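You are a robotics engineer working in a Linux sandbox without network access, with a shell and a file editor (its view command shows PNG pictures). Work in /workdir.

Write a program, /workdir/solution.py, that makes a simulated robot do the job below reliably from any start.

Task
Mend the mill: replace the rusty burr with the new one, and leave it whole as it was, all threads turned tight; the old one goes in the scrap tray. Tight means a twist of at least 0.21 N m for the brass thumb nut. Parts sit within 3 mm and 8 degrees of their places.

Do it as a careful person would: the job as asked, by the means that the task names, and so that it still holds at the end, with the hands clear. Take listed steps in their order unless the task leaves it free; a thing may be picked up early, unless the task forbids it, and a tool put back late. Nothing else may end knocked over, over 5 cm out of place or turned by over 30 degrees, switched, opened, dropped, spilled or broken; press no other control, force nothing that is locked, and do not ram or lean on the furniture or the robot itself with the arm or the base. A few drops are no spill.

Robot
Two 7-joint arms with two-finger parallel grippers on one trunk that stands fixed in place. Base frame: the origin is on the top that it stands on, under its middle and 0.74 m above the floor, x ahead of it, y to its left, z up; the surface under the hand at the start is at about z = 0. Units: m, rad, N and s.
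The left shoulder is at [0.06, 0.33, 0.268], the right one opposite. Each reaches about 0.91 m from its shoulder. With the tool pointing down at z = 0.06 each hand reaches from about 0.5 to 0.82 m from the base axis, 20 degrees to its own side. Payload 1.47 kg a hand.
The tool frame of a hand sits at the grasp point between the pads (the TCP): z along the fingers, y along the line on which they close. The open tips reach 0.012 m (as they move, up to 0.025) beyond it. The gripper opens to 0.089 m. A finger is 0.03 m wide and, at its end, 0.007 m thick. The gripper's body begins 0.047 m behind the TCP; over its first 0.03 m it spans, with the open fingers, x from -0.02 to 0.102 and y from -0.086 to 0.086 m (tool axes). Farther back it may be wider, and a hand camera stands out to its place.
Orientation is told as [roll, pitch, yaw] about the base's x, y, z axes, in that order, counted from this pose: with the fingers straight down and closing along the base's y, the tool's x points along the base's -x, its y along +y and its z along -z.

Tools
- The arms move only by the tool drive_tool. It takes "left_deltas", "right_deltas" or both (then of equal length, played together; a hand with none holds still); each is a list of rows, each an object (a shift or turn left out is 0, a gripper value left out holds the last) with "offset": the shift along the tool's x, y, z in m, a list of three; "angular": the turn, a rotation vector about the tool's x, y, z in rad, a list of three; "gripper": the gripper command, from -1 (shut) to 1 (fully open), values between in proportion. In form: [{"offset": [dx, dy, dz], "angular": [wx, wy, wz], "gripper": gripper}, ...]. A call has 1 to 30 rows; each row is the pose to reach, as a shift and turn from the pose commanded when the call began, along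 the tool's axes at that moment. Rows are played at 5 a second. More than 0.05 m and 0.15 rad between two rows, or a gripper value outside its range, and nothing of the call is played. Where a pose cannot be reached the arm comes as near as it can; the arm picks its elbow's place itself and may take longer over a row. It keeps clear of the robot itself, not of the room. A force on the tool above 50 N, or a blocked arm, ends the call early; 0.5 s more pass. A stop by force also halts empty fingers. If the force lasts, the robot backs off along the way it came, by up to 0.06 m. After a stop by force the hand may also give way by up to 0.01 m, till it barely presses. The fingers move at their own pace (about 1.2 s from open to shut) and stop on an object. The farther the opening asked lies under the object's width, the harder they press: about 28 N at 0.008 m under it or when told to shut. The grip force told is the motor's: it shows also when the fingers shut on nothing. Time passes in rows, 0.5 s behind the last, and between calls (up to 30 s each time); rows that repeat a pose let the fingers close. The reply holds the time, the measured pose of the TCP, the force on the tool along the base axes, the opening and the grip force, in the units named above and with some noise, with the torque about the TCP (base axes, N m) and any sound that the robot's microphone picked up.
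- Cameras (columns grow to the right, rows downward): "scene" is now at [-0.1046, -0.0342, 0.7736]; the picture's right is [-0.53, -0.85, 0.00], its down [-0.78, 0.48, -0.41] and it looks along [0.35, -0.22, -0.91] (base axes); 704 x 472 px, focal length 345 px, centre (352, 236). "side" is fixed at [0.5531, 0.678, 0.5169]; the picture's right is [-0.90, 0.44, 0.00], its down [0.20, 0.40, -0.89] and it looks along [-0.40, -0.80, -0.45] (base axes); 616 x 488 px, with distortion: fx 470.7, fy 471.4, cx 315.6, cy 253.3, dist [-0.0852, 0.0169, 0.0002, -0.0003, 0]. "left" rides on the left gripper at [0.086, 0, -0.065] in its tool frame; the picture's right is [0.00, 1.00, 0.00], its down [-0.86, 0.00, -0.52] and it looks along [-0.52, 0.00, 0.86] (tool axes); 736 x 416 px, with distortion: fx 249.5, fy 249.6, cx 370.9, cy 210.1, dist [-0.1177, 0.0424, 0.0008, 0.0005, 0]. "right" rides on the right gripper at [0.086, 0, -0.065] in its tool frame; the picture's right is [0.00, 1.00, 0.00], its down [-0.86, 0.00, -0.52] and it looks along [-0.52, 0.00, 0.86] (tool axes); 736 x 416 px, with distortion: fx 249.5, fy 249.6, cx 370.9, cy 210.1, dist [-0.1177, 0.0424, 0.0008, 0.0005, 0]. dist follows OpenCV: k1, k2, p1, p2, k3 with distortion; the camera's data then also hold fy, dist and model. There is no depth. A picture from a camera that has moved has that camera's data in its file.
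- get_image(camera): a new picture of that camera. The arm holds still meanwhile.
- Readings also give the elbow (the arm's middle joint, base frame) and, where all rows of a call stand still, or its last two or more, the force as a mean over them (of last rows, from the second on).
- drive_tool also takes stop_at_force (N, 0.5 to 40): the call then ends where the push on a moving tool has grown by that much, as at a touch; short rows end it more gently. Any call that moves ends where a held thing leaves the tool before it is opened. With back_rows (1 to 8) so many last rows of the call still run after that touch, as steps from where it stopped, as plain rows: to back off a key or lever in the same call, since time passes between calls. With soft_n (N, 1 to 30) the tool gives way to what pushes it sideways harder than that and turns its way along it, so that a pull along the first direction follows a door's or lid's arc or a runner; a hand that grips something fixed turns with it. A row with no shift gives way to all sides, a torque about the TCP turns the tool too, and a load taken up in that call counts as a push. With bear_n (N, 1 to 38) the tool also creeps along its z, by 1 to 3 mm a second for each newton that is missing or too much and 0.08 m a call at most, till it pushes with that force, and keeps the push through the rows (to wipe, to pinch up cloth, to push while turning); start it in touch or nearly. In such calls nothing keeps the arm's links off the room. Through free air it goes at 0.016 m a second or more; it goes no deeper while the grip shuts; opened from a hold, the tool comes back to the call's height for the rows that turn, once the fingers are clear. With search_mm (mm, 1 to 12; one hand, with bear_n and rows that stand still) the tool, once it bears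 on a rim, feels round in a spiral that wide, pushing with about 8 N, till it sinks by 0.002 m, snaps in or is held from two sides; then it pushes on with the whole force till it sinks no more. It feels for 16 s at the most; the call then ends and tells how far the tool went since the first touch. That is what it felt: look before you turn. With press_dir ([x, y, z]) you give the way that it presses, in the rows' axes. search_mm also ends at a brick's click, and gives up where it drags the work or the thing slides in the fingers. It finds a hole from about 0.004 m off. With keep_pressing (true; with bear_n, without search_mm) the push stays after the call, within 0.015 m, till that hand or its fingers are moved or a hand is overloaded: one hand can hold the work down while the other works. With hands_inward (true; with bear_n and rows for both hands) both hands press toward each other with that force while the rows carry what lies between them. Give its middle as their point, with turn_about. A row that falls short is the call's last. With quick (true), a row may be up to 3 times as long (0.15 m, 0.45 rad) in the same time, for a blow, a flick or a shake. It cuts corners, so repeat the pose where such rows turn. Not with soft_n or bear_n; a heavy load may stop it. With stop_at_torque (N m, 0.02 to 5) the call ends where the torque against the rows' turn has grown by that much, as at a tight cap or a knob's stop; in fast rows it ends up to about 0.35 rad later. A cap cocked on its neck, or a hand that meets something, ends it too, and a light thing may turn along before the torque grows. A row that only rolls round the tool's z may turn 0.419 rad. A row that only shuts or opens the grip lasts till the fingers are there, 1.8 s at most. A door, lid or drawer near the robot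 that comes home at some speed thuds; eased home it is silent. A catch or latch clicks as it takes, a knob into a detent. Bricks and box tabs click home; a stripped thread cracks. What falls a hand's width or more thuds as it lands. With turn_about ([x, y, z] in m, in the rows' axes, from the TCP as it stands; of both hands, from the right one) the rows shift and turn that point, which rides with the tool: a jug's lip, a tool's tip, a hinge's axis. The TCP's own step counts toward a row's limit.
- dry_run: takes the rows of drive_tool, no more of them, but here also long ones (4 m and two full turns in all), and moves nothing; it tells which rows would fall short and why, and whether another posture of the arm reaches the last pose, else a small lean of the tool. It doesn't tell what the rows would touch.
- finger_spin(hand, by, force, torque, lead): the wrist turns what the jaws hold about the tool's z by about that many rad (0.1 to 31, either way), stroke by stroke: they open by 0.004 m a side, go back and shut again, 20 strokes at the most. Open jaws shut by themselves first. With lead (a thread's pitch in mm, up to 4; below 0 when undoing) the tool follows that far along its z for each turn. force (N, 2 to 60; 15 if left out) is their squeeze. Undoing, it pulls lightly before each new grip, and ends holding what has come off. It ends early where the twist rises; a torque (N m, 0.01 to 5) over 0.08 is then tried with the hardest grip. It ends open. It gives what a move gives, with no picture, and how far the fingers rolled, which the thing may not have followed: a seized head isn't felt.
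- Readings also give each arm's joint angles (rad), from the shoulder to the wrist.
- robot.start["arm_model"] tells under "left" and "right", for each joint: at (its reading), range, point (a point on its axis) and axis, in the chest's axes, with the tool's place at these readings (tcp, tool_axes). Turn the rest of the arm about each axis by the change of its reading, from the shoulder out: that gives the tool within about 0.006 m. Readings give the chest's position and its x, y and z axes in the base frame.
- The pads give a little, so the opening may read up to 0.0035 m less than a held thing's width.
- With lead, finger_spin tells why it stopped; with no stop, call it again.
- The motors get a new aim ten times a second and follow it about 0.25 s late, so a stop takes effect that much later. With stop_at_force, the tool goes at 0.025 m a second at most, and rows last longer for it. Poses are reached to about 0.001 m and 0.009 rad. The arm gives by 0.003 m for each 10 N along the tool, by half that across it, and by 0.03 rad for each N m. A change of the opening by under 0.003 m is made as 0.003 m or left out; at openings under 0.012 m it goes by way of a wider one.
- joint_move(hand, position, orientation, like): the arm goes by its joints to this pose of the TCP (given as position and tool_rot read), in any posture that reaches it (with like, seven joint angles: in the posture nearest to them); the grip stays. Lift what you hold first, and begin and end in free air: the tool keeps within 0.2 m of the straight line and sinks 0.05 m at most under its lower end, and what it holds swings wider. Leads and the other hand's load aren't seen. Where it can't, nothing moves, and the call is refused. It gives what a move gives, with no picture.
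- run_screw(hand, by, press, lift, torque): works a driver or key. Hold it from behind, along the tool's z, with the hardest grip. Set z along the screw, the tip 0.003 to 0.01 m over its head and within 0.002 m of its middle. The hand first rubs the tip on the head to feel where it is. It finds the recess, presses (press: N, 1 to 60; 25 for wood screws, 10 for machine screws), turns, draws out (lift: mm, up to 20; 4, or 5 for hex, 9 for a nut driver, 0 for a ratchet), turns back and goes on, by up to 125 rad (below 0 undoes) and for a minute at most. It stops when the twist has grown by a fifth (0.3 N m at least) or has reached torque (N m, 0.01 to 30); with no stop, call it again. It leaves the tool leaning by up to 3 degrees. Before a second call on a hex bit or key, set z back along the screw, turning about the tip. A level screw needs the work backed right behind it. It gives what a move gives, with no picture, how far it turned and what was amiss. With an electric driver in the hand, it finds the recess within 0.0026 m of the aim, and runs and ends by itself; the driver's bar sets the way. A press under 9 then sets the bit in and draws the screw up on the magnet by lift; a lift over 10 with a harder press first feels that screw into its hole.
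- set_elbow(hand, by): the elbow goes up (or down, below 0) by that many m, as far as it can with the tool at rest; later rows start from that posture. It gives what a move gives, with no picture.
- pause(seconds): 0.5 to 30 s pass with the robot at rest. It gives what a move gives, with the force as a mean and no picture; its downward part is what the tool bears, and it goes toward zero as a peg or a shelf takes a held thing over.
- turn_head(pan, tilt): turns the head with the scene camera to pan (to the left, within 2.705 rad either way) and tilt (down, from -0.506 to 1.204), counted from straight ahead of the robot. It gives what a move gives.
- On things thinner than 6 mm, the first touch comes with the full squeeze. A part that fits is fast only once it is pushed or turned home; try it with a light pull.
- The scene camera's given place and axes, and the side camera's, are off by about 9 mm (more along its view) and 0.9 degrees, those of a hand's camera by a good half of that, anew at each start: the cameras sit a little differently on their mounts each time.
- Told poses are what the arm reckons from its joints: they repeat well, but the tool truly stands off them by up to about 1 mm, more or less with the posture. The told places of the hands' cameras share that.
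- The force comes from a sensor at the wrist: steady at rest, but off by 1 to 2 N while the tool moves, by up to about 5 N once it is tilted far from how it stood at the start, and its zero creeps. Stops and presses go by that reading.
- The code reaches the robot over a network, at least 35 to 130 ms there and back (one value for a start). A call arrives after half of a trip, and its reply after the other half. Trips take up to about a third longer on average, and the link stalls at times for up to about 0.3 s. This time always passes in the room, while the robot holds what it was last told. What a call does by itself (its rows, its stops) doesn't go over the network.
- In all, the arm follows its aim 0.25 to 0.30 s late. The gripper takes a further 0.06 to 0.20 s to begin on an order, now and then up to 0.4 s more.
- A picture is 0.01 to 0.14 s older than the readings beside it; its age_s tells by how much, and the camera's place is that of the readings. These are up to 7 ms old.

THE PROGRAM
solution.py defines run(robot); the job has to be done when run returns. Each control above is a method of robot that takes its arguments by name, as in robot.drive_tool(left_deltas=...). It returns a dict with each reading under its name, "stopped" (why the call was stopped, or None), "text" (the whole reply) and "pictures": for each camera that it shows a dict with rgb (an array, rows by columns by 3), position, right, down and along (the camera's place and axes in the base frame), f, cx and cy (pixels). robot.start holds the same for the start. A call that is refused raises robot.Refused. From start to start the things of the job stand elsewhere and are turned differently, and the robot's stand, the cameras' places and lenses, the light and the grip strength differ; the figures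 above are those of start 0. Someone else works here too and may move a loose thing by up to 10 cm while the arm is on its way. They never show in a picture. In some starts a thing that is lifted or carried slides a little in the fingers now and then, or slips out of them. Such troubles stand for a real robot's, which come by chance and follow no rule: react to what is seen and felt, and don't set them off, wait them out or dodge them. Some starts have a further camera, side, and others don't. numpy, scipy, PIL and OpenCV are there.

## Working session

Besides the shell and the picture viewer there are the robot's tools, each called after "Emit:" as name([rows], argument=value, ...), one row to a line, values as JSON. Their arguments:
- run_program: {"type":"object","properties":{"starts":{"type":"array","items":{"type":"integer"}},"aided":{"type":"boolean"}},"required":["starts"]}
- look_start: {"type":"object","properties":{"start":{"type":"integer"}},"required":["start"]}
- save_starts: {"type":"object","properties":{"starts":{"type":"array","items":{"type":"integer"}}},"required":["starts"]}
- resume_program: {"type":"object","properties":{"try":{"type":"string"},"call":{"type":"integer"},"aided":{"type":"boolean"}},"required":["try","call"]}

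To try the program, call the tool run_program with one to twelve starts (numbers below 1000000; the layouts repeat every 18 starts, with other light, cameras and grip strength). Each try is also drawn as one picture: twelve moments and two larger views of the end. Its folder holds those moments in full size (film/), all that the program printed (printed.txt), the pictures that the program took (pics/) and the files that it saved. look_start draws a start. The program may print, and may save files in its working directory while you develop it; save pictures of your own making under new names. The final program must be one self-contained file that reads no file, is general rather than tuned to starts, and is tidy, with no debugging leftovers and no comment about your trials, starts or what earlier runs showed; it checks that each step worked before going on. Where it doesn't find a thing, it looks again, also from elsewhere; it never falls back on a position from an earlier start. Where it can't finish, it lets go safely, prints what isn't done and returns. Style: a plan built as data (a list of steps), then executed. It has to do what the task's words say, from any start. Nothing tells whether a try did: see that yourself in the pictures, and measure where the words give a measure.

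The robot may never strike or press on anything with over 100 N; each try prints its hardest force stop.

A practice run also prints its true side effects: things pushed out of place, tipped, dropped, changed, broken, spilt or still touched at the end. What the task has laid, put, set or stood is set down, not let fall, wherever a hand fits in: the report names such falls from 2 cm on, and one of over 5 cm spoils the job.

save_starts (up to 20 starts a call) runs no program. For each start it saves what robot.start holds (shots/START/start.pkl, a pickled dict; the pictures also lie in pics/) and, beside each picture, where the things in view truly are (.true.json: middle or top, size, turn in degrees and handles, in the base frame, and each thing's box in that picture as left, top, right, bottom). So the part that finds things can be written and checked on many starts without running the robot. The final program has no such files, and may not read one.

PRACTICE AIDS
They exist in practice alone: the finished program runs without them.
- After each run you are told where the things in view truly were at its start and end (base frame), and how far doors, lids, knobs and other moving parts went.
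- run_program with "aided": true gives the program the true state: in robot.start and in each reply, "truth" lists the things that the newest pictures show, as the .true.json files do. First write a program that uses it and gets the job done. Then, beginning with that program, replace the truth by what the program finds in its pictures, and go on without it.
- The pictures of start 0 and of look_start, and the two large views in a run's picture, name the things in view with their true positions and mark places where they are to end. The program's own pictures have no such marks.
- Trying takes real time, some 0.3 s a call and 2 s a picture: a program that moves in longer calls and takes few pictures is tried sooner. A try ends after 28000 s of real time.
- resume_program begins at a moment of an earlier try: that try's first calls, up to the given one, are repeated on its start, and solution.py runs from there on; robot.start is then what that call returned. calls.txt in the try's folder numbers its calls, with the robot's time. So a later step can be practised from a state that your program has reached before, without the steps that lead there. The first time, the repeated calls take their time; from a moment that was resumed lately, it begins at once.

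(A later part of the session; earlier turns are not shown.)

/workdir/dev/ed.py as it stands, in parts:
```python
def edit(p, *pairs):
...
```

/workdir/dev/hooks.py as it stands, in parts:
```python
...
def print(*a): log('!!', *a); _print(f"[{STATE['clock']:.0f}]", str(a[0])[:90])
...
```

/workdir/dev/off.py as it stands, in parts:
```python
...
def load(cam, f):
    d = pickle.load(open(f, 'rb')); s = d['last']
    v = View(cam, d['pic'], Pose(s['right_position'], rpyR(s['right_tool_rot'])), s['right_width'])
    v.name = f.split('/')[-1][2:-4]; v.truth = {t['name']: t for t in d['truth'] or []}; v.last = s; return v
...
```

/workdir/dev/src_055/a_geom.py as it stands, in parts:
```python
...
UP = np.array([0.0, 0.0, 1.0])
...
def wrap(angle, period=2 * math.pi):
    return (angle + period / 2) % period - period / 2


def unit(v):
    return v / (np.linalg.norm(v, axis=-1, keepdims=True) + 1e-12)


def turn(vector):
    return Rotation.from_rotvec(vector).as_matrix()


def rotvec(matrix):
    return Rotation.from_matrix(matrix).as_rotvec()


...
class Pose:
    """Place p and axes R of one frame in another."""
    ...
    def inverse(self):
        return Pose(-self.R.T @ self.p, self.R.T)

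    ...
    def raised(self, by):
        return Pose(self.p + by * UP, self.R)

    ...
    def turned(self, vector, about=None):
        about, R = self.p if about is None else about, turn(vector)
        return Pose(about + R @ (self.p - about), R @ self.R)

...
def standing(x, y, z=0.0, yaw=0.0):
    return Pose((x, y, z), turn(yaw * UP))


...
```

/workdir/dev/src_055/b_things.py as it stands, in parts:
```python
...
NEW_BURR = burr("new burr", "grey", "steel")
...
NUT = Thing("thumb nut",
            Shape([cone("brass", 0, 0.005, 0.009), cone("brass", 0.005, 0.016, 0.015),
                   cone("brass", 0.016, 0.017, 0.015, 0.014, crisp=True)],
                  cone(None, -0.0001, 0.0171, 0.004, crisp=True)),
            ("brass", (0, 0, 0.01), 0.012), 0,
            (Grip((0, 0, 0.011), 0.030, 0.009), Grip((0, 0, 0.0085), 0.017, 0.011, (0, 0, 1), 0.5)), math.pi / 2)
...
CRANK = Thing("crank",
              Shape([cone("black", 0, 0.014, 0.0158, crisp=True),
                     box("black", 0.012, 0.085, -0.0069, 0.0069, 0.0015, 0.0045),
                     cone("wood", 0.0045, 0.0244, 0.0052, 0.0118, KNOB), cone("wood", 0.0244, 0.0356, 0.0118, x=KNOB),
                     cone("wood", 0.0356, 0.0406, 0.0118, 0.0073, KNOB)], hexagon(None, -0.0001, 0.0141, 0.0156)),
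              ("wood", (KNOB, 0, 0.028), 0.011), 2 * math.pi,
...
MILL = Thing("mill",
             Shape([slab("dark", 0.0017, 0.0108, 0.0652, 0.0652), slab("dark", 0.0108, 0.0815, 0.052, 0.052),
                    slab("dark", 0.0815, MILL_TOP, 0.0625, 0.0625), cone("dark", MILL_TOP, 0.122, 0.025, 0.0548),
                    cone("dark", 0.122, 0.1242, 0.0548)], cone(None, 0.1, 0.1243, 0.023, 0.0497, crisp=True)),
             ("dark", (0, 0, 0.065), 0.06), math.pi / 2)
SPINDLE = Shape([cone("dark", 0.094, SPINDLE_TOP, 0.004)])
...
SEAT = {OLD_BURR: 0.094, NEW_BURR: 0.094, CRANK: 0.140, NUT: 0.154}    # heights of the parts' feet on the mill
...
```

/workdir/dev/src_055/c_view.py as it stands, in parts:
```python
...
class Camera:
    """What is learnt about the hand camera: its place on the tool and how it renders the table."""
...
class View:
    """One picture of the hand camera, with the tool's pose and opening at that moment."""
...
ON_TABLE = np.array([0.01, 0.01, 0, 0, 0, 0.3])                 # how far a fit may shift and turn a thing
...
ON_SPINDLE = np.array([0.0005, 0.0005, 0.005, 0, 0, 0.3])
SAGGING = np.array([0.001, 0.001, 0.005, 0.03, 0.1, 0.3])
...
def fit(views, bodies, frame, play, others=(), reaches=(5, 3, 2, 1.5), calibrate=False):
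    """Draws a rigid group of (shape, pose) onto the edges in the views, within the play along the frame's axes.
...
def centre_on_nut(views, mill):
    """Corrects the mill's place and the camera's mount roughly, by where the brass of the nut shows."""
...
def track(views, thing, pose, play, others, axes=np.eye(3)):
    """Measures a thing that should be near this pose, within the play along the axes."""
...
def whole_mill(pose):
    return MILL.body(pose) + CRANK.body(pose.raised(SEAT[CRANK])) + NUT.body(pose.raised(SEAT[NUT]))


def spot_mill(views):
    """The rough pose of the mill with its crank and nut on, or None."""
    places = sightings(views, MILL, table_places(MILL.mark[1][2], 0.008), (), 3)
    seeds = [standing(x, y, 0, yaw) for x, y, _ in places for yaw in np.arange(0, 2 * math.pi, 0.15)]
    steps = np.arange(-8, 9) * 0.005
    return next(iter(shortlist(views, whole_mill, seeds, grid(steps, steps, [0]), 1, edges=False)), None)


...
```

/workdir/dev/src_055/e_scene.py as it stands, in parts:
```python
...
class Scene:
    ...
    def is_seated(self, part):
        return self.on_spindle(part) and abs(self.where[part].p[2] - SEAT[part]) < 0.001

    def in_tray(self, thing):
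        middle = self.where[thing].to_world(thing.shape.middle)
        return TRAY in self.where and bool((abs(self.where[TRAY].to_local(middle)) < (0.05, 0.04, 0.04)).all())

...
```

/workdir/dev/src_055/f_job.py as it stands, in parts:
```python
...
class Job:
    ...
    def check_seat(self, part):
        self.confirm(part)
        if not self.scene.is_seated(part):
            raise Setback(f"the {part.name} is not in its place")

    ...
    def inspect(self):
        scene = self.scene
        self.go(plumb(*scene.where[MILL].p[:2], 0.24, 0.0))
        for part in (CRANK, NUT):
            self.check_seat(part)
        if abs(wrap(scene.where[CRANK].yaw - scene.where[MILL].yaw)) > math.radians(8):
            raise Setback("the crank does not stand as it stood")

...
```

Emit:
run_program(starts=[383,384,385,386,387,388,389,390,391,392,393,394])

```text
start 383: the program ran to its end; ended at 501 s after 264 calls; force stops 0; side effects: none; picture: runs/057_start383/film.png
truly, at the start (base frame, m): coffee mill middle [0.313, -0.21, 0.083], turned -142.0 degrees; new burr middle [0.257, -0.413, 0.029], turned 84.0 degrees; mill crank middle [0.283, -0.234, 0.161], turned -142.0 degrees; brass thumb nut middle [0.313, -0.21, 0.162], turned -142.0 degrees; rusty burr middle [0.313, -0.21, 0.123], turned -142.0 degrees; scrap top [0.29, -0.54, 0.004], turned -90.0 degrees; leaflet middle [0.583, -0.025, 0.133], turned -83.0 degrees; scrap tray middle [0.29, -0.54, 0.013], turned -90.0 degrees
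truly, at the end (base frame, m): coffee mill middle [0.313, -0.21, 0.083], turned -142.0 degrees; new burr middle [0.313, -0.21, 0.123], turned 159.0 degrees; mill crank middle [0.283, -0.233, 0.161], turned -143.0 degrees; brass thumb nut middle [0.313, -0.21, 0.162], turned 161.0 degrees; rusty burr middle [0.291, -0.54, 0.033], turned 161.0 degrees; scrap top [0.29, -0.54, 0.004], turned -90.0 degrees; leaflet middle [0.583, -0.025, 0.133], turned -83.0 degrees
The thumb nut bears 0.37 N m.
setback: the crank is not in its place
setback: the crank is not in its place
setback: the crank is not in its place
The mill is mended.

start 384: the program ran to its end; ended at 509 s after 259 calls; force stops 0; side effects: none; picture: runs/057_start384/film.png
truly, at the start (base frame, m): coffee mill middle [0.32, -0.196, 0.083], turned -103.0 degrees; new burr middle [0.4, -0.402, 0.029], turned -144.0 degrees; mill crank middle [0.311, -0.234, 0.161], turned -103.0 degrees; brass thumb nut middle [0.32, -0.196, 0.162], turned -103.0 degrees; rusty burr middle [0.32, -0.196, 0.123], turned -103.0 degrees; scrap top [0.263, -0.446, 0.004], turned 125.0 degrees; leaflet middle [0.598, 0.012, 0.133], turned -85.0 degrees; scrap tray middle [0.263, -0.446, 0.013], turned 125.0 degrees
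truly, at the end (base frame, m): coffee mill middle [0.319, -0.195, 0.083], turned -102.0 degrees; new burr middle [0.319, -0.195, 0.123], turned -102.0 degrees; mill crank middle [0.31, -0.232, 0.161], turned -103.0 degrees; brass thumb nut middle [0.319, -0.195, 0.162], turned -159.0 degrees; rusty burr middle [0.264, -0.446, 0.033], turned -169.0 degrees; scrap top [0.263, -0.446, 0.004], turned 125.0 degrees; leaflet middle [0.598, 0.012, 0.133], turned -85.0 degrees
setback: the part slipped in the fingers
The thumb nut bears 0.32 N m.
The mill is mended.

start 385: the program ran to its end; ended at 519 s after 255 calls; force stops 0; side effects: none; picture: runs/057_start385/film.png
truly, at the start (base frame, m): coffee mill middle [0.309, -0.104, 0.083], turned -75.0 degrees; new burr middle [0.368, -0.341, 0.029], turned 75.0 degrees; mill crank middle [0.318, -0.141, 0.161], turned -75.0 degrees; brass thumb nut middle [0.309, -0.104, 0.162], turned -75.0 degrees; rusty burr middle [0.309, -0.104, 0.123], turned -75.0 degrees; scrap top [0.34, -0.49, 0.004], turned -90.0 degrees; leaflet middle [0.588, 0.157, 0.133], turned -104.0 degrees; scrap tray middle [0.34, -0.49, 0.013], turned -90.0 degrees
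truly, at the end (base frame, m): coffee mill middle [0.308, -0.103, 0.083], turned -75.0 degrees; new burr middle [0.308, -0.103, 0.123], turned 106.0 degrees; mill crank middle [0.318, -0.14, 0.161], turned -76.0 degrees; brass thumb nut middle [0.308, -0.103, 0.162], turned -128.0 degrees; rusty burr middle [0.342, -0.489, 0.033], turned -136.0 degrees; scrap top [0.34, -0.49, 0.004], turned -90.0 degrees
setback: the crank is not where it was
The thumb nut bears 0.36 N m.
The mill is mended.

start 386: the program ran to its end; ended at 571 s after 294 calls; force stops 0; side effects: none; picture: runs/057_start386/film.png
truly, at the start (base frame, m): coffee mill middle [0.118, -0.13, 0.083], turned -100.0 degrees; new burr middle [0.25, -0.256, 0.029], turned 115.0 degrees; mill crank middle [0.111, -0.168, 0.161], turned -100.0 degrees; brass thumb nut middle [0.118, -0.13, 0.162], turned -100.0 degrees; rusty burr middle [0.118, -0.13, 0.123], turned -100.0 degrees; scrap top [0.24, -0.39, 0.004], turned -90.0 degrees; scrap tray middle [0.24, -0.39, 0.013], turned -90.0 degrees; leaflet middle [0.519, 0.301, 0.133], turned -86.0 degrees
truly, at the end (base frame, m): coffee mill middle [0.118, -0.128, 0.083], turned -103.0 degrees; new burr middle [0.118, -0.128, 0.123], turned -162.0 degrees; mill crank middle [0.109, -0.165, 0.161], turned -104.0 degrees; brass thumb nut middle [0.118, -0.128, 0.162], turned -151.0 degrees; rusty burr middle [0.241, -0.389, 0.033], turned -175.0 degrees; scrap top [0.24, -0.39, 0.004], turned -90.0 degrees
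setback: the new burr is not where it was
setback: the part slipped in the fingers
The thumb nut bears 0.36 N m.
The mill is mended.

start 387: the program ran to its end; ended at 651 s after 342 calls; force stops 0; side effects: none; picture: runs/057_start387/film.png
truly, at the start (base frame, m): coffee mill middle [0.219, -0.236, 0.083], turned -61.0 degrees; new burr middle [0.184, -0.436, 0.029], turned 61.0 degrees; mill crank middle [0.238, -0.27, 0.161], turned -61.0 degrees; brass thumb nut middle [0.219, -0.236, 0.162], turned -61.0 degrees; rusty burr middle [0.219, -0.236, 0.123], turned -61.0 degrees; scrap top [0.33, -0.442, 0.004], turned 84.0 degrees; leaflet middle [0.487, 0.097, 0.133], turned -78.0 degrees; scrap tray middle [0.33, -0.442, 0.013], turned 84.0 degrees
truly, at the end (base frame, m): coffee mill middle [0.218, -0.236, 0.083], turned -61.0 degrees; new burr middle [0.218, -0.235, 0.123], turned -61.0 degrees; mill crank middle [0.236, -0.27, 0.161], turned -63.0 degrees; brass thumb nut middle [0.218, -0.236, 0.162], turned -52.0 degrees; rusty burr middle [0.332, -0.445, 0.033], turned -113.0 degrees; scrap top [0.33, -0.442, 0.004], turned 84.0 degrees; leaflet middle [0.487, 0.097, 0.133], turned -78.0 degrees
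setback: the part slipped in the fingers
setback: the part slipped in the fingers
setback: the fingers did not get hold of the new burr
The thumb nut bears 0.34 N m.
The mill is mended.

start 388: the program ran to its end; ended at 493 s after 258 calls; force stops 0; side effects: none; picture: runs/057_start388/film.png
truly, at the start (base frame, m): coffee mill middle [0.22, -0.151, 0.083], turned -85.0 degrees; new burr middle [0.297, -0.397, 0.029], turned -163.0 degrees; mill crank middle [0.224, -0.19, 0.161], turned -85.0 degrees; brass thumb nut middle [0.22, -0.151, 0.162], turned -85.0 degrees; rusty burr middle [0.22, -0.151, 0.123], turned -85.0 degrees; scrap top [0.396, -0.268, 0.004], turned 124.0 degrees; leaflet middle [0.618, 0.123, 0.133], turned -110.0 degrees; scrap tray middle [0.396, -0.268, 0.013], turned 124.0 degrees
truly, at the end (base frame, m): coffee mill middle [0.219, -0.151, 0.083], turned -84.0 degrees; new burr middle [0.219, -0.15, 0.123], turned -84.0 degrees; mill crank middle [0.222, -0.188, 0.161], turned -86.0 degrees; brass thumb nut middle [0.219, -0.151, 0.162], turned -149.0 degrees; rusty burr middle [0.397, -0.269, 0.033], turned -123.0 degrees; scrap top [0.396, -0.268, 0.004], turned 124.0 degrees; scrap tray middle [0.396, -0.268, 0.013], turned 124.0 degrees
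The thumb nut bears 0.34 N m.
The mill is mended.

start 389: the program ran to its end; ended at 483 s after 247 calls; force stops 0; side effects: none; picture: runs/057_start389/film.png
truly, at the start (base frame, m): coffee mill middle [0.217, 0.079, 0.083], turned -68.0 degrees; new burr middle [0.141, -0.188, 0.029], turned -163.0 degrees; mill crank middle [0.232, 0.043, 0.161], turned -68.0 degrees; brass thumb nut middle [0.217, 0.079, 0.162], turned -68.0 degrees; rusty burr middle [0.217, 0.079, 0.123], turned -68.0 degrees; scrap top [0.352, -0.096, 0.004], turned 99.0 degrees; scrap tray middle [0.352, -0.096, 0.013], turned 99.0 degrees; leaflet middle [0.565, 0.382, 0.133], turned -104.0 degrees
truly, at the end (base frame, m): coffee mill middle [0.217, 0.079, 0.083], turned -68.0 degrees; new burr middle [0.218, 0.08, 0.123], turned 172.0 degrees; mill crank middle [0.233, 0.045, 0.161], turned -67.0 degrees; brass thumb nut middle [0.217, 0.079, 0.162], turned -71.0 degrees; rusty burr middle [0.355, -0.097, 0.033], turned -96.0 degrees; scrap top [0.354, -0.098, 0.004], turned 99.0 degrees; scrap tray middle [0.354, -0.098, 0.013], turned 99.0 degrees
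The thumb nut bears 0.33 N m.
The mill is mended.

start 390: the program ran to its end; ended at 454 s after 231 calls; force stops 0; side effects: none; picture: runs/057_start390/film.png
truly, at the start (base frame, m): coffee mill middle [0.251, 0.067, 0.083], turned -48.0 degrees; new burr middle [0.387, 0.093, 0.029], turned -99.0 degrees; mill crank middle [0.277, 0.038, 0.161], turned -48.0 degrees; brass thumb nut middle [0.251, 0.067, 0.162], turned -48.0 degrees; rusty burr middle [0.251, 0.067, 0.123], turned -48.0 degrees; scrap top [0.34, -0.14, 0.004], turned -90.0 degrees; leaflet middle [0.493, 0.463, 0.133], turned -97.0 degrees; scrap tray middle [0.34, -0.14, 0.013], turned -90.0 degrees
truly, at the end (base frame, m): coffee mill middle [0.251, 0.067, 0.083], turned -48.0 degrees; new burr middle [0.251, 0.068, 0.123], turned -48.0 degrees; mill crank middle [0.276, 0.038, 0.161], turned -50.0 degrees; brass thumb nut middle [0.251, 0.067, 0.162], turned -44.0 degrees; rusty burr middle [0.341, -0.14, 0.033], turned -74.0 degrees; scrap top [0.34, -0.14, 0.004], turned -90.0 degrees; leaflet middle [0.493, 0.463, 0.133], turned -97.0 degrees; scrap tray middle [0.34, -0.14, 0.013], turned -90.0 degrees
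The thumb nut bears 0.33 N m.
The mill is mended.

start 391: the program ran to its end; ended at 517 s after 254 calls; force stops 0; side effects: none; picture: runs/057_start391/film.png
truly, at the start (base frame, m): coffee mill middle [0.214, -0.029, 0.083], turned -98.0 degrees; new burr middle [0.171, -0.249, 0.029], turned -81.0 degrees; mill crank middle [0.208, -0.067, 0.161], turned -98.0 degrees; brass thumb nut middle [0.214, -0.029, 0.162], turned -98.0 degrees; rusty burr middle [0.214, -0.029, 0.123], turned -98.0 degrees; scrap top [0.24, -0.49, 0.004], turned -90.0 degrees
truly, at the end (base frame, m): coffee mill middle [0.214, -0.029, 0.083], turned -98.0 degrees; new burr middle [0.214, -0.029, 0.123], turned -39.0 degrees; mill crank middle [0.209, -0.067, 0.161], turned -98.0 degrees; brass thumb nut middle [0.214, -0.029, 0.162], turned -164.0 degrees; rusty burr middle [0.24, -0.49, 0.033], turned 162.0 degrees; scrap top [0.24, -0.49, 0.004], turned -90.0 degrees
The thumb nut bears 0.34 N m.
The mill is mended.

start 392: the program ran to its end; ended at 631 s after 322 calls; force stops 0; side effects: none; picture: runs/057_start392/film.png
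truly, at the start (base frame, m): coffee mill middle [0.213, -0.078, 0.083], turned -72.0 degrees; new burr middle [0.086, -0.193, 0.029], turned 90.0 degrees; mill crank middle [0.225, -0.115, 0.161], turned -72.0 degrees; brass thumb nut middle [0.213, -0.078, 0.162], turned -72.0 degrees; rusty burr middle [0.213, -0.078, 0.123], turned -72.0 degrees; scrap top [0.262, -0.276, 0.004], turned 92.0 degrees; scrap tray middle [0.262, -0.276, 0.013], turned 92.0 degrees; leaflet middle [0.487, 0.189, 0.133], turned -102.0 degrees
truly, at the end (base frame, m): coffee mill middle [0.213, -0.078, 0.083], turned -73.0 degrees; new burr middle [0.212, -0.077, 0.123], turned 47.0 degrees; mill crank middle [0.222, -0.115, 0.161], turned -75.0 degrees; brass thumb nut middle [0.213, -0.078, 0.162], turned -144.0 degrees; rusty burr middle [0.263, -0.277, 0.033], turned -115.0 degrees; scrap top [0.262, -0.276, 0.004], turned 92.0 degrees; scrap tray middle [0.262, -0.276, 0.013], turned 92.0 degrees
setback: the part slipped in the fingers
setback: the part slipped in the fingers
setback: the new burr is not where it was
The thumb nut bears 0.36 N m.
The mill is mended.

start 393: the program ran to its end; ended at 466 s after 229 calls; force stops 0; side effects: none; picture: runs/057_start393/film.png
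truly, at the start (base frame, m): coffee mill middle [0.229, 0.06, 0.083], turned -105.0 degrees; new burr middle [0.394, 0.186, 0.029], turned -110.0 degrees; mill crank middle [0.219, 0.023, 0.161], turned -105.0 degrees; brass thumb nut middle [0.229, 0.06, 0.162], turned -105.0 degrees; rusty burr middle [0.229, 0.06, 0.123], turned -105.0 degrees; scrap top [0.29, -0.19, 0.004], turned -90.0 degrees; scrap tray middle [0.29, -0.19, 0.013], turned -90.0 degrees
truly, at the end (base frame, m): coffee mill middle [0.229, 0.06, 0.083], turned -105.0 degrees; new burr middle [0.229, 0.06, 0.123], turned -106.0 degrees; mill crank middle [0.218, 0.023, 0.161], turned -108.0 degrees; brass thumb nut middle [0.229, 0.06, 0.162], turned -83.0 degrees; rusty burr middle [0.289, -0.192, 0.033], turned -131.0 degrees; scrap top [0.29, -0.19, 0.004], turned -90.0 degrees; leaflet middle [0.46, 0.543, 0.133], turned -107.0 degrees
The thumb nut bears 0.33 N m.
The mill is mended.

start 394: the program ran to its end; ended at 461 s after 229 calls; force stops 0; side effects: none; picture: runs/057_start394/film.png
truly, at the start (base frame, m): coffee mill middle [0.375, -0.208, 0.083], turned -93.0 degrees; new burr middle [0.329, -0.336, 0.029], turned -113.0 degrees; mill crank middle [0.373, -0.246, 0.161], turned -93.0 degrees; brass thumb nut middle [0.375, -0.208, 0.162], turned -93.0 degrees; rusty burr middle [0.375, -0.208, 0.123], turned -93.0 degrees; scrap top [0.29, -0.44, 0.004], turned -90.0 degrees; scrap tray middle [0.29, -0.44, 0.013], turned -90.0 degrees; leaflet middle [0.477, 0.242, 0.133], turned -95.0 degrees
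truly, at the end (base frame, m): coffee mill middle [0.375, -0.208, 0.083], turned -93.0 degrees; new burr middle [0.375, -0.208, 0.123], turned 28.0 degrees; mill crank middle [0.373, -0.246, 0.161], turned -94.0 degrees; brass thumb nut middle [0.375, -0.208, 0.162], turned -97.0 degrees; rusty burr middle [0.291, -0.44, 0.033], turned -139.0 degrees; scrap top [0.29, -0.44, 0.004], turned -90.0 degrees; scrap tray middle [0.29, -0.44, 0.013], turned -90.0 degrees
The thumb nut bears 0.41 N m.
The mill is mended.
```

```bash
cd /workdir && cmp solution.py dev/final_055.py && echo same; tail -22 runs/057_start383/calls.txt | awk '{printf "%s:%s:%s ", $1, $2, substr($4,1,3)}'; echo; python3 - <<'EOF'
import glob, cv2, numpy as np
fs = sorted(glob.glob('runs/057_start383/pics/*_right.png'))
print([f.split('/')[-1][:3] for f in fs])
ims = []
for f in fs[-9:]:
    im = cv2.resize(cv2.imread(f)[60:340, 220:520], (450, 420), interpolation=cv2.INTER_CUBIC)
    cv2.putText(im, f.split('/')[-1][:3], (4, 16), 0, 0.55, (0, 0, 255), 2); ims.append(im)
cv2.imwrite('v/s383.png', np.vstack([np.hstack(ims[i:i+3]) for i in range(0, 9, 3)]))
EOF
grep -n "SAGGING\|ON_SPINDLE\|ON_TABLE =\|IN_HAND =" src/*.py; grep -n "^def track" -A32 src/c_view.py
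```

```text
same
243:481.0:dri 244:481.8:dri 245:482.7:dri 246:483.5:dri 247:484.3:dri 248:485.1:dri 249:486.0:dri 250:488.0:dri 251:489.0:dri 252:490.7:dri 253:490.8:get 254:492.3:dri 255:493.1:dri 256:493.2:get 257:495.0:dri 258:495.8:dri 259:495.9:get 260:497.5:dri 261:498.3:dri 262:498.4:get 263:498.8:get 264:500.6:dri 
['000', '009', '012', '016', '020', '022', '025', '031', '033', '102', '109', '115', '117', '122', '128', '133', '135', '141', '142', '149', '153', '155', '161', '171', '175', '178', '183', '192', '197', '199', '204', '219', '221', '293', '296', '299', '302', '303']
src/c_view.py:135:ON_TABLE = np.array([0.01, 0.01, 0, 0, 0, 0.3])                 # how far a fit may shift and turn a thing
src/c_view.py:137:IN_HAND = np.array([0.008, 0.0005, 0.008, 0.01, 0.1, 0.1])
src/c_view.py:138:ON_SPINDLE = np.array([0.0005, 0.0005, 0.005, 0, 0, 0.3])
src/c_view.py:139:SAGGING = np.array([0.001, 0.001, 0.005, 0.03, 0.1, 0.3])
src/f_job.py:157:            pose, credit = self.measure(view, thing, SAGGING if thing is CRANK else ON_SPINDLE, scene.where[thing].R)
269:def track(views, thing, pose, play, others, axes=np.eye(3)):
270-    """Measures a thing that should be near this pose, within the play along the axes."""
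271-    spin = 0.35 if thing.period == math.pi / 3 else 0.06
272-    shifts = grid(*(np.arange(-4, 5) * 0.25 * p if p > 0.002 else [0] for p in play[:3])) @ axes.T
273-    turns = grid([0], [0, -0.1, 0.1] if play[4] else [0], [0, -spin, spin] if thing.period else [0])
274-    seeds = [pose.turned(axes @ by, pose.to_world(thing.pivot)) for by in turns]
275-    seeds = shortlist(views, thing.body, seeds, shifts, 3)
276-    return likeliest(judged_fit(views, thing, seed, play, others, axes) for seed in seeds)
277-
278-
279-def attitudes(thing):
280-    """Turns that cover all the ways in which a thing can stand or lie."""
281-    if not thing.grips:
282-        return [turn(spin * UP) for spin in np.arange(0, thing.period, 0.12)]
283-    return [turn(tilt * level(way)) @ turn(spin * UP)
284-            for tilt in np.linspace(0, math.pi, 11)
285-            for way in np.linspace(0, 2 * math.pi, max(1, round(20 * math.sin(tilt))), endpoint=False)
286-            for spin in np.arange(0, max(thing.period, 0.1), 0.32 if thing is CRANK else 0.53)]
287-
288-
289-def recognise(views, thing, place, others, hints=()):
290-    """Measures a thing whose mark was sighted near the place, however it lies; it has to rest on something."""
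291-    low, steps = place[2] < MILL_TOP, np.arange(-4, 5) * max(0.0035, thing.shape.radius / 20)
292-    coarse = grid(steps[1::3], steps[1::3], [0]) if low else np.zeros((1, 3))
293-    fine = grid(steps, steps, [0] if low else steps)
294-
295-    def support(pose, tolerance=0.012, most=1.0):
296-        space = clearance(pose.to_world(thing.shape.corners), others) if thing.grips else 0
297-        return 1 / (1 + (min(space, most) / tolerance) ** 2)
298-
299-    def judged(seed, play=ANYHOW if thing.grips else ON_TABLE):
300-        pose, credit = judged_fit(views, thing, seed, play, others)
301-        return pose, credit * support(pose, 0.005, 1.0 if low else 0.002)
```

View /workdir/v/s383.png

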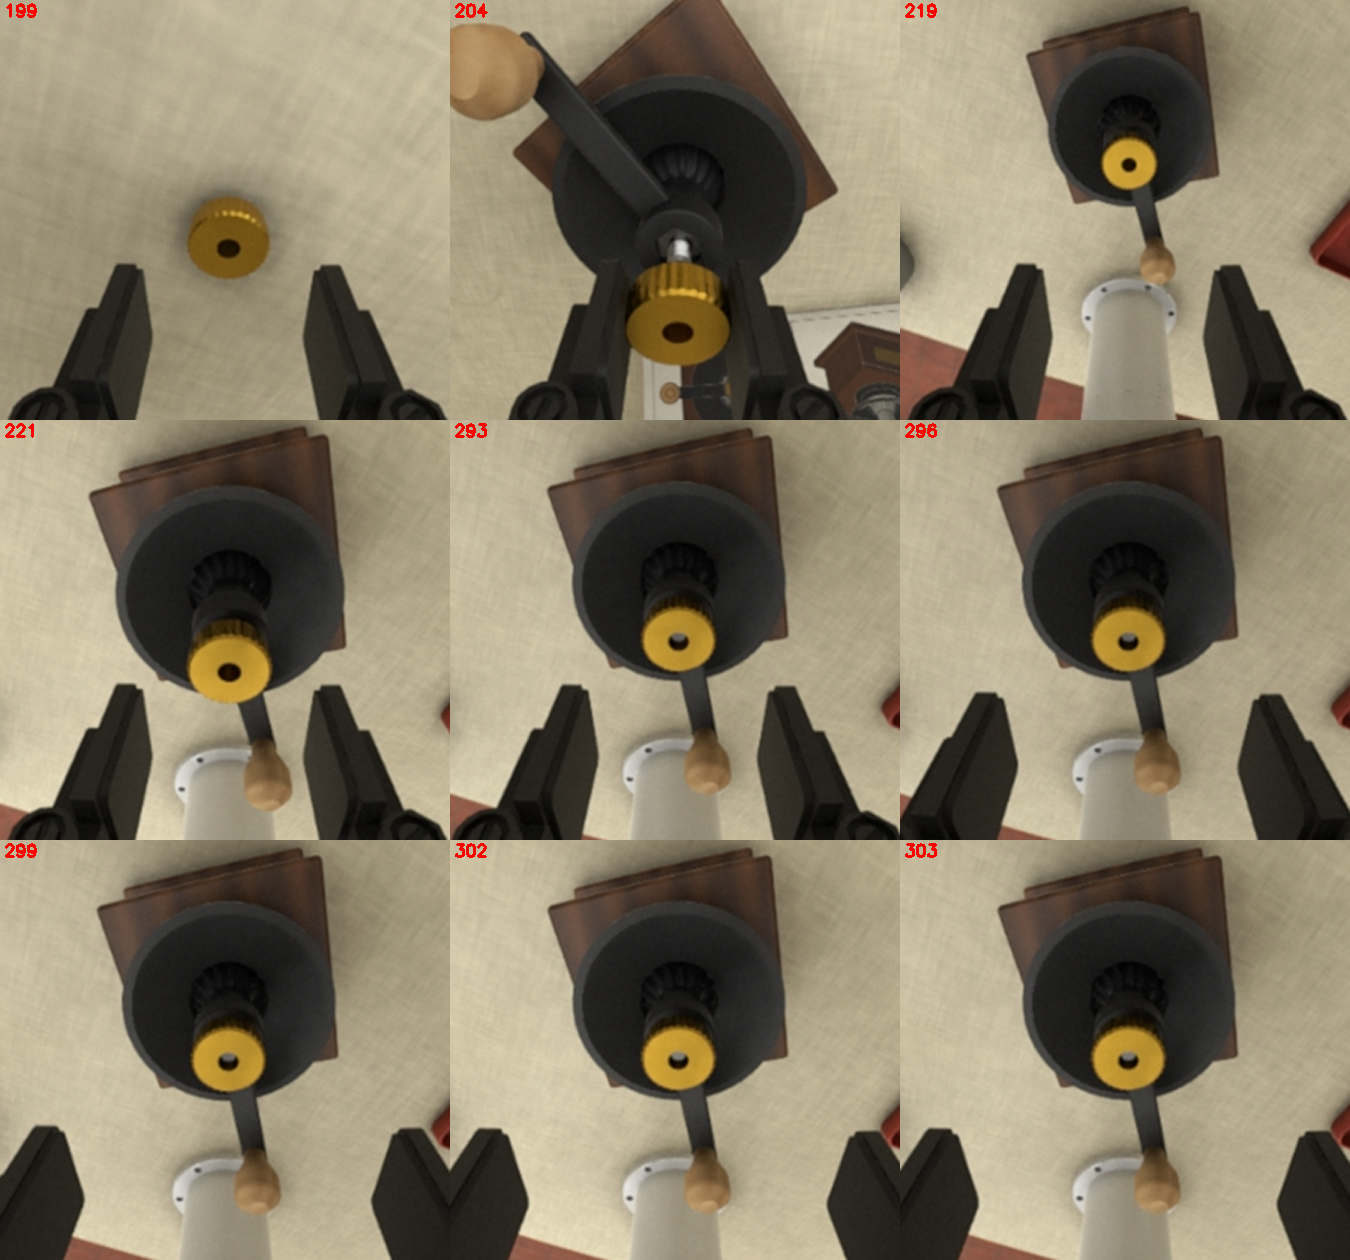

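```bash
cd /workdir && cat dev/off.py; sed -n 1,75p src/c_view.py; cat runs/057_start383/pics/293_right.json | tr -d ' \n'
```

```text
import glob, pickle, os, time, sys
for f in sorted(glob.glob('/workdir/src/[a-f]_*.py')): exec(compile(open(f).read(), f, 'exec'))
np.set_printoptions(precision=1, suppress=True, linewidth=200)
TN = {NUT: 'brass thumb nut', CRANK: 'mill crank', OLD_BURR: 'rusty burr', NEW_BURR: 'new burr', MILL: 'coffee mill', TRAY: 'scrap tray'}
def rpyR(r): return Rotation.from_euler('xyz', r).as_matrix() @ FINGERS_DOWN
def load(cam, f):
    d = pickle.load(open(f, 'rb')); s = d['last']
    v = View(cam, d['pic'], Pose(s['right_position'], rpyR(s['right_tool_rot'])), s['right_width'])
    v.name = f.split('/')[-1][2:-4]; v.truth = {t['name']: t for t in d['truth'] or []}; v.last = s; return v
def files(run, *tags): return [f for t in tags for f in sorted(glob.glob(f'/workdir/runs/{run}/x_*{t}.pkl'))]
def true(v, th):
    t = v.truth.get(TN[th])
    if not t: return None
    R = turn(math.radians(t['yaw']) * UP); return Pose(np.array(t['centre']) - R @ MID[th], R)
MID = {NUT: (0, 0, 0.0085), CRANK: (0.038, 0, 0.021), OLD_BURR: (0, 0, 0.0285), NEW_BURR: (0, 0, 0.0285), MILL: (0, 0, 0.083), TRAY: (0, 0, 0.0125)}
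def err(ps, v, th):
    t = v.truth[TN[th]]
    return np.r_[(ps.to_world(MID[th]) - t['centre']) * 1000, math.degrees(wrap(ps.yaw - math.radians(t['yaw']), th.period)) if th.period else 0, math.degrees(ps.tilt) - t['tilt']]
def draw(v, bodies, ctr=None, half=75, sc=2.5, mask=True, txt=''):
    c = v.project(bodies[0][1].to_world(bodies[0][0].middle) if ctr is None else ctr); x0 = int(np.clip(c[0] - half, 0, 736 - 2 * half)); y0 = int(np.clip(c[1] - half, 0, 416 - 2 * half))
    im = 255 * (v.rgb / 255) ** 0.7
    if mask: im[..., 2] += 50 * (1 - v.clear())
    im = cv2.resize(im[y0:y0 + 2 * half, x0:x0 + 2 * half].clip(0, 255).astype(np.uint8), None, fx=sc, fy=sc, interpolation=cv2.INTER_CUBIC)
    for i, b in enumerate(bodies):
        for u in (v.outline(*b, bodies[:i] + bodies[i + 1:])[1] - (x0, y0) + 0.5) * sc - 0.5: cv2.circle(im, tuple(np.round(u * 8).astype(int).clip(-9999, 99999)), 7, (0, 255, 0), -1, cv2.LINE_AA, 3)
    cv2.putText(im, v.name + ' ' + txt, (4, 14), 0, 0.45, (255, 255, 0)); return im[:, :, ::-1]
def sheet(ims, cols, out='/workdir/v/m.png'):
    ims = list(ims)
    while len(ims) % cols: ims.append(ims[0] * 0)
    cv2.imwrite(out, np.vstack([np.hstack(ims[i:i + cols]) for i in range(0, len(ims), cols)]))
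STARTS = [0, 1, 2, 3, 5, 8, 9, 10, 12, 13, 15, 16]
def whole(m): return [(MILL.shape, m), (CRANK.shape, m.raised(0.14)), (NUT.shape, m.raised(0.154))]
def cams():
    out = {}
    for s, (p, R, t, mp, my) in pickle.load(open('/workdir/dev/cams.pkl', 'rb')).items():
        c = Camera(); c.mount = Pose(p, R); c.table = t; out[s] = c, standing(*mp, my)
    return out
BY = {t.name: t for t in TN}
def state(run, step='survey'):
    d = pickle.load(open(f'/workdir/runs/{run}/state_{step}.pkl', 'rb')); c = Camera(); c.mount = Pose(*d['mount']); c.table = d['table']
    return c, {BY[k]: Pose(*v) for k, v in d['where'].items()}, d
def pic(cam, run, n): return load(cam, glob.glob(f'/workdir/runs/{run}/x_{n:03d}_*.pkl')[0])
def scene_of(run, step):
    cam, where, d = state(run, step); sc = Scene(); sc.where = where; sc.table.rooms = d['rooms']; return cam, sc


# ------------------------------------------------------------------ pictures

class Camera:
    """What is learnt about the hand camera: its place on the tool and how it renders the table."""

    def __init__(self):
        self.mount = None
        self.table = None


class View:
    """One picture of the hand camera, with the tool's pose and opening at that moment."""

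    def __init__(self, camera, picture, tool, opening):
        self.camera, self.tool, self.opening = camera, tool, opening
        self.rgb = cv2.GaussianBlur(picture["rgb"].astype(np.float32), (0, 0), 0.6)
        self.focal = np.array([picture["f"], picture.get("fy", picture["f"])])
        self.centre = np.array([picture["cx"], picture["cy"]])
        self.dist = picture.get("dist", (0, 0, 0, 0, 0))
        if camera.mount is None:
            axes = np.column_stack([picture["right"], picture["down"], picture["along"]])
            camera.mount = tool.inverse() @ Pose(picture["position"], turn(rotvec(axes)))
            ahead = grid(np.linspace(-0.2, 0.1, 30), np.linspace(-0.25, 0.25, 50), [0]) + tool.at_height(0).p
            camera.table = np.percentile(self.read(self.rgb, self.project(ahead)), 65, axis=0)

    @property
    def eye(self):
        return self.tool @ self.camera.mount

    def project(self, points, mount=None):
        q = (self.tool @ (mount or self.camera.mount)).to_local(points)
        x, y = (q[..., i] / np.maximum(q[..., 2], 1e-3) for i in (0, 1))
        k1, k2, p1, p2, k3 = self.dist
        r2 = np.minimum(x * x + y * y, 9.0)
        gain = 1 + r2 * (k1 + r2 * (k2 + r2 * k3))
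        return np.stack([x * gain + 2 * p1 * x * y + p2 * (r2 + 2 * x * x),
                         y * gain + 2 * p2 * x * y + p1 * (r2 + 2 * y * y)], -1) * self.focal + self.centre

    @staticmethod
    def read(image, pixels):
        columns, rows = (np.clip(pixels[..., i] + 0.5, 0, image.shape[1 - i] - 1).astype(int) for i in (0, 1))
        return image[rows, columns]

    def clear(self):
        """1 where the picture shows the room, 0 where the hand covers it and along its border."""
        mask = np.zeros(self.rgb.shape[:2], np.uint8)
        mask[4:round(0.87 * len(mask)), 4:-4] = 1
        for solid in finger_boxes(self.opening):
            pixels = self.project(self.tool.to_world(solid.corners)).clip(-5000, 5000)
            cv2.fillConvexPoly(mask, cv2.convexHull(pixels.round().astype(np.int32)), 0)
        return cv2.erode(mask, np.ones((5, 5))).astype(np.float32)

    @cached_property
    def colours(self):
        """How well each pixel fits each colour, judged against the table's."""
        logs = np.log((self.rgb + 6) / (self.camera.table + 6)).astype(np.float32)
        light, red, blue = logs[..., 1], logs[..., 0] - logs[..., 1], logs[..., 2] - logs[..., 1]
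        coarse = ndimage.percentile_filter(light[::8, ::8], 65, size=11)
        shade = light - cv2.resize(cv2.blur(coarse, (5, 5)), light.shape[::-1])
        neutral = ramp(abs(red + 0.02), 0.12, 0.07) * ramp(blue, -0.14, -0.07)
        steel = neutral * ramp(light, -1.2, -0.85) * np.maximum(ramp(shade, -0.08, -0.25), ramp(blue, 0.04, 0.1))
        brown = ramp(light, -0.5, -0.7) * ramp(red, 0.7, 0.58) * ramp(blue, 0.1, 0.03) * ramp(blue, -0.5, -0.35)
        tray = ramp(red, 0.42, 0.52) * ramp(light, -1.7, -1.3)
        mirrored = np.maximum(neutral, cv2.dilate(tray, np.ones((31, 31))))
        return {
            "table": ramp(abs(red), 0.08, 0.04) * ramp(abs(blue), 0.09, 0.05) * ramp(light, -0.75, -0.55),
            "brass": ramp(blue, -0.3, -0.45),
            "wood": ramp(abs(red - 0.18), 0.13, 0.08) * ramp(abs(blue + 0.21), 0.17, 0.1) * ramp(light, -1.2, -0.9),
            "black": ramp(light, -0.6, -0.9) * ramp(red, 0.14, 0.06),
            "dark": ramp(light, -0.6, -0.9) * ramp(red, 0.5, 0.38),
            "red": tray,
            "rust": brown * ramp(red - 0.1 * light, 0.3, 0.43),
            "steel": steel,
{"position":[0.3902,-0.1723,0.3046],"right":[0.4328,-0.9015,-0.0003],"down":[-0.7712,-0.3704,0.5177],"along":[-0.4669,-0.2238,-0.8555],"f":249.5,"cx":370.9,"cy":210.1,"fy":249.6,"dist":[-0.1177,0.0424,0.0008,0.0005,0],"model":"radial","age_s":0.04}
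```

```bash
cd /workdir && cat > dev/t383.py <<'EOF'
import sys, json; sys.path.insert(0, 'dev')
from off import *
run = sys.argv[1]; mill = standing(*map(float, sys.argv[2:4]), 0, math.radians(float(sys.argv[4])))
right, down, along = np.array([0, 1., 0]), unit(np.array([-0.8555, 0, -0.5177])), unit(np.array([-0.5177, 0, 0.8555]))
NOMINAL = Pose((0.086, 0, -0.065), np.column_stack([right, down, along]))
cam = Camera()
def view(f, opening):
    d = json.load(open(f[:-3] + 'json')); d['rgb'] = cv2.imread(f)[:, :, ::-1]
    eye = Pose(d['position'], turn(rotvec(np.column_stack([d['right'], d['down'], d['along']]))))
    return View(cam, d, eye @ NOMINAL.inverse(), opening)
fs = sorted(glob.glob(f'runs/{run}/pics/*_right.png'))[1:]
vs = [view(f, 0.089 if k < 3 else 0.05) for k, f in enumerate(fs[:6])]
m = centre_on_nut(vs, spot_mill(vs[:3]))
m, q = fit(vs, whole_mill(m), m, ON_TABLE, (), (10, 8, 6, 4, 3, 3, 2, 1.5), calibrate=True)
m = m.turned((wrap(m.yaw - mill.yaw, math.pi / 2) + mill.yaw - m.yaw) * UP)
print('mill', m.p * 1000, math.degrees(m.yaw), q)
np.set_printoptions(precision=2)
for f, w in zip(fs[-5:], (0.05, 0.068, 0.086, 0.089, 0.089)):
    v = view(f, w); where = {MILL: m} | {p: m.raised(SEAT[p]) for p in (NEW_BURR, CRANK, NUT)}
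    for th, play in ((CRANK, SAGGING), (CRANK, ON_SPINDLE), (NUT, ON_SPINDLE)):
        others = [(t.shape, p) for t, p in where.items() if t is not th] + [(SPINDLE, m)]
        p, c = track([v], th, where[th], play, others, where[th].R)
        print(f[-13:-10], th.name, 'sag' if play is SAGGING else '   ', f'dz {1000 * (p.p[2] - SEAT[th]):.1f} tilt {math.degrees(p.tilt):.1f} yaw {math.degrees(wrap(p.yaw - m.yaw)):.1f} credit {c:.2f}')
EOF
OMP_NUM_THREADS=1 python3 dev/t383.py 057_start383 0.313 -0.21 -142
```

```text
mill [ 313.  -209.6    0. ] -142.07928873100857 0.6567871991996552
293 crank sag dz -0.8 tilt 0.4 yaw -1.0 credit 0.55
293 crank     dz -0.2 tilt 0.0 yaw -1.1 credit 0.54
293 thumb nut     dz 0.2 tilt 0.0 yaw -0.3 credit 0.65
296 crank sag dz -6.6 tilt 5.7 yaw -0.7 credit 0.54
296 crank     dz -0.3 tilt 0.0 yaw -1.2 credit 0.55
296 thumb nut     dz 0.2 tilt 0.0 yaw -0.7 credit 0.66
299 crank sag dz -0.5 tilt 0.1 yaw -1.2 credit 0.56
299 crank     dz -0.3 tilt 0.0 yaw -1.2 credit 0.56
299 thumb nut     dz 0.2 tilt 0.0 yaw 0.6 credit 0.67
302 crank sag dz -0.3 tilt 0.2 yaw -1.2 credit 0.57
302 crank     dz -0.2 tilt 0.0 yaw -1.1 credit 0.57
302 thumb nut     dz 0.4 tilt 0.0 yaw 1.9 credit 0.65
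303 crank sag dz 0.6 tilt 0.6 yaw -1.3 credit 0.56
303 crank     dz -0.3 tilt 0.0 yaw -1.2 credit 0.55
303 thumb nut     dz 0.4 tilt 0.0 yaw 1.1 credit 0.65
```

```bash
cd /workdir && python3 - <<'EOF'
import sys; sys.path.insert(0,'dev')
from ed import edit
edit('e_scene.py',
 ("""    def in_tray(self, thing):
""",
  """    def play_on_spindle(self, part):
        \"\"\"How far a part on the spindle may be off; the crank can sag unless the nut holds it down.\"\"\"
        clamped = NUT in self.where and self.is_seated(NUT)
        return SAGGING if part is CRANK and not clamped else ON_SPINDLE

    def in_tray(self, thing):
"""))
edit('f_job.py',
 ("SAGGING if thing is CRANK else ON_SPINDLE, scene.where[thing].R)", "scene.play_on_spindle(thing), scene.where[thing].R)"),
 ("        for part in (CRANK, NUT):\n            self.check_seat(part)", "        for part in (NUT, CRANK):\n            self.check_seat(part)"))
EOF
awk 'length>120' src/*.py; dev/mk.sh && diff dev/final_055.py solution.py; cp solution.py dev/final_058.py; rm -rf dev/src_058; cp -r src dev/src_058
```

```text
1694 solution.py
945a946,950
>     def play_on_spindle(self, part):
>         """How far a part on the spindle may be off; the crank can sag unless the nut holds it down."""
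>         clamped = NUT in self.where and self.is_seated(NUT)
>         return SAGGING if part is CRANK and not clamped else ON_SPINDLE
> 
1281c1286
<             pose, credit = self.measure(view, thing, SAGGING if thing is CRANK else ON_SPINDLE, scene.where[thing].R)
---
>             pose, credit = self.measure(view, thing, scene.play_on_spindle(thing), scene.where[thing].R)
1616c1621
<         for part in (CRANK, NUT):
---
>         for part in (NUT, CRANK):
```

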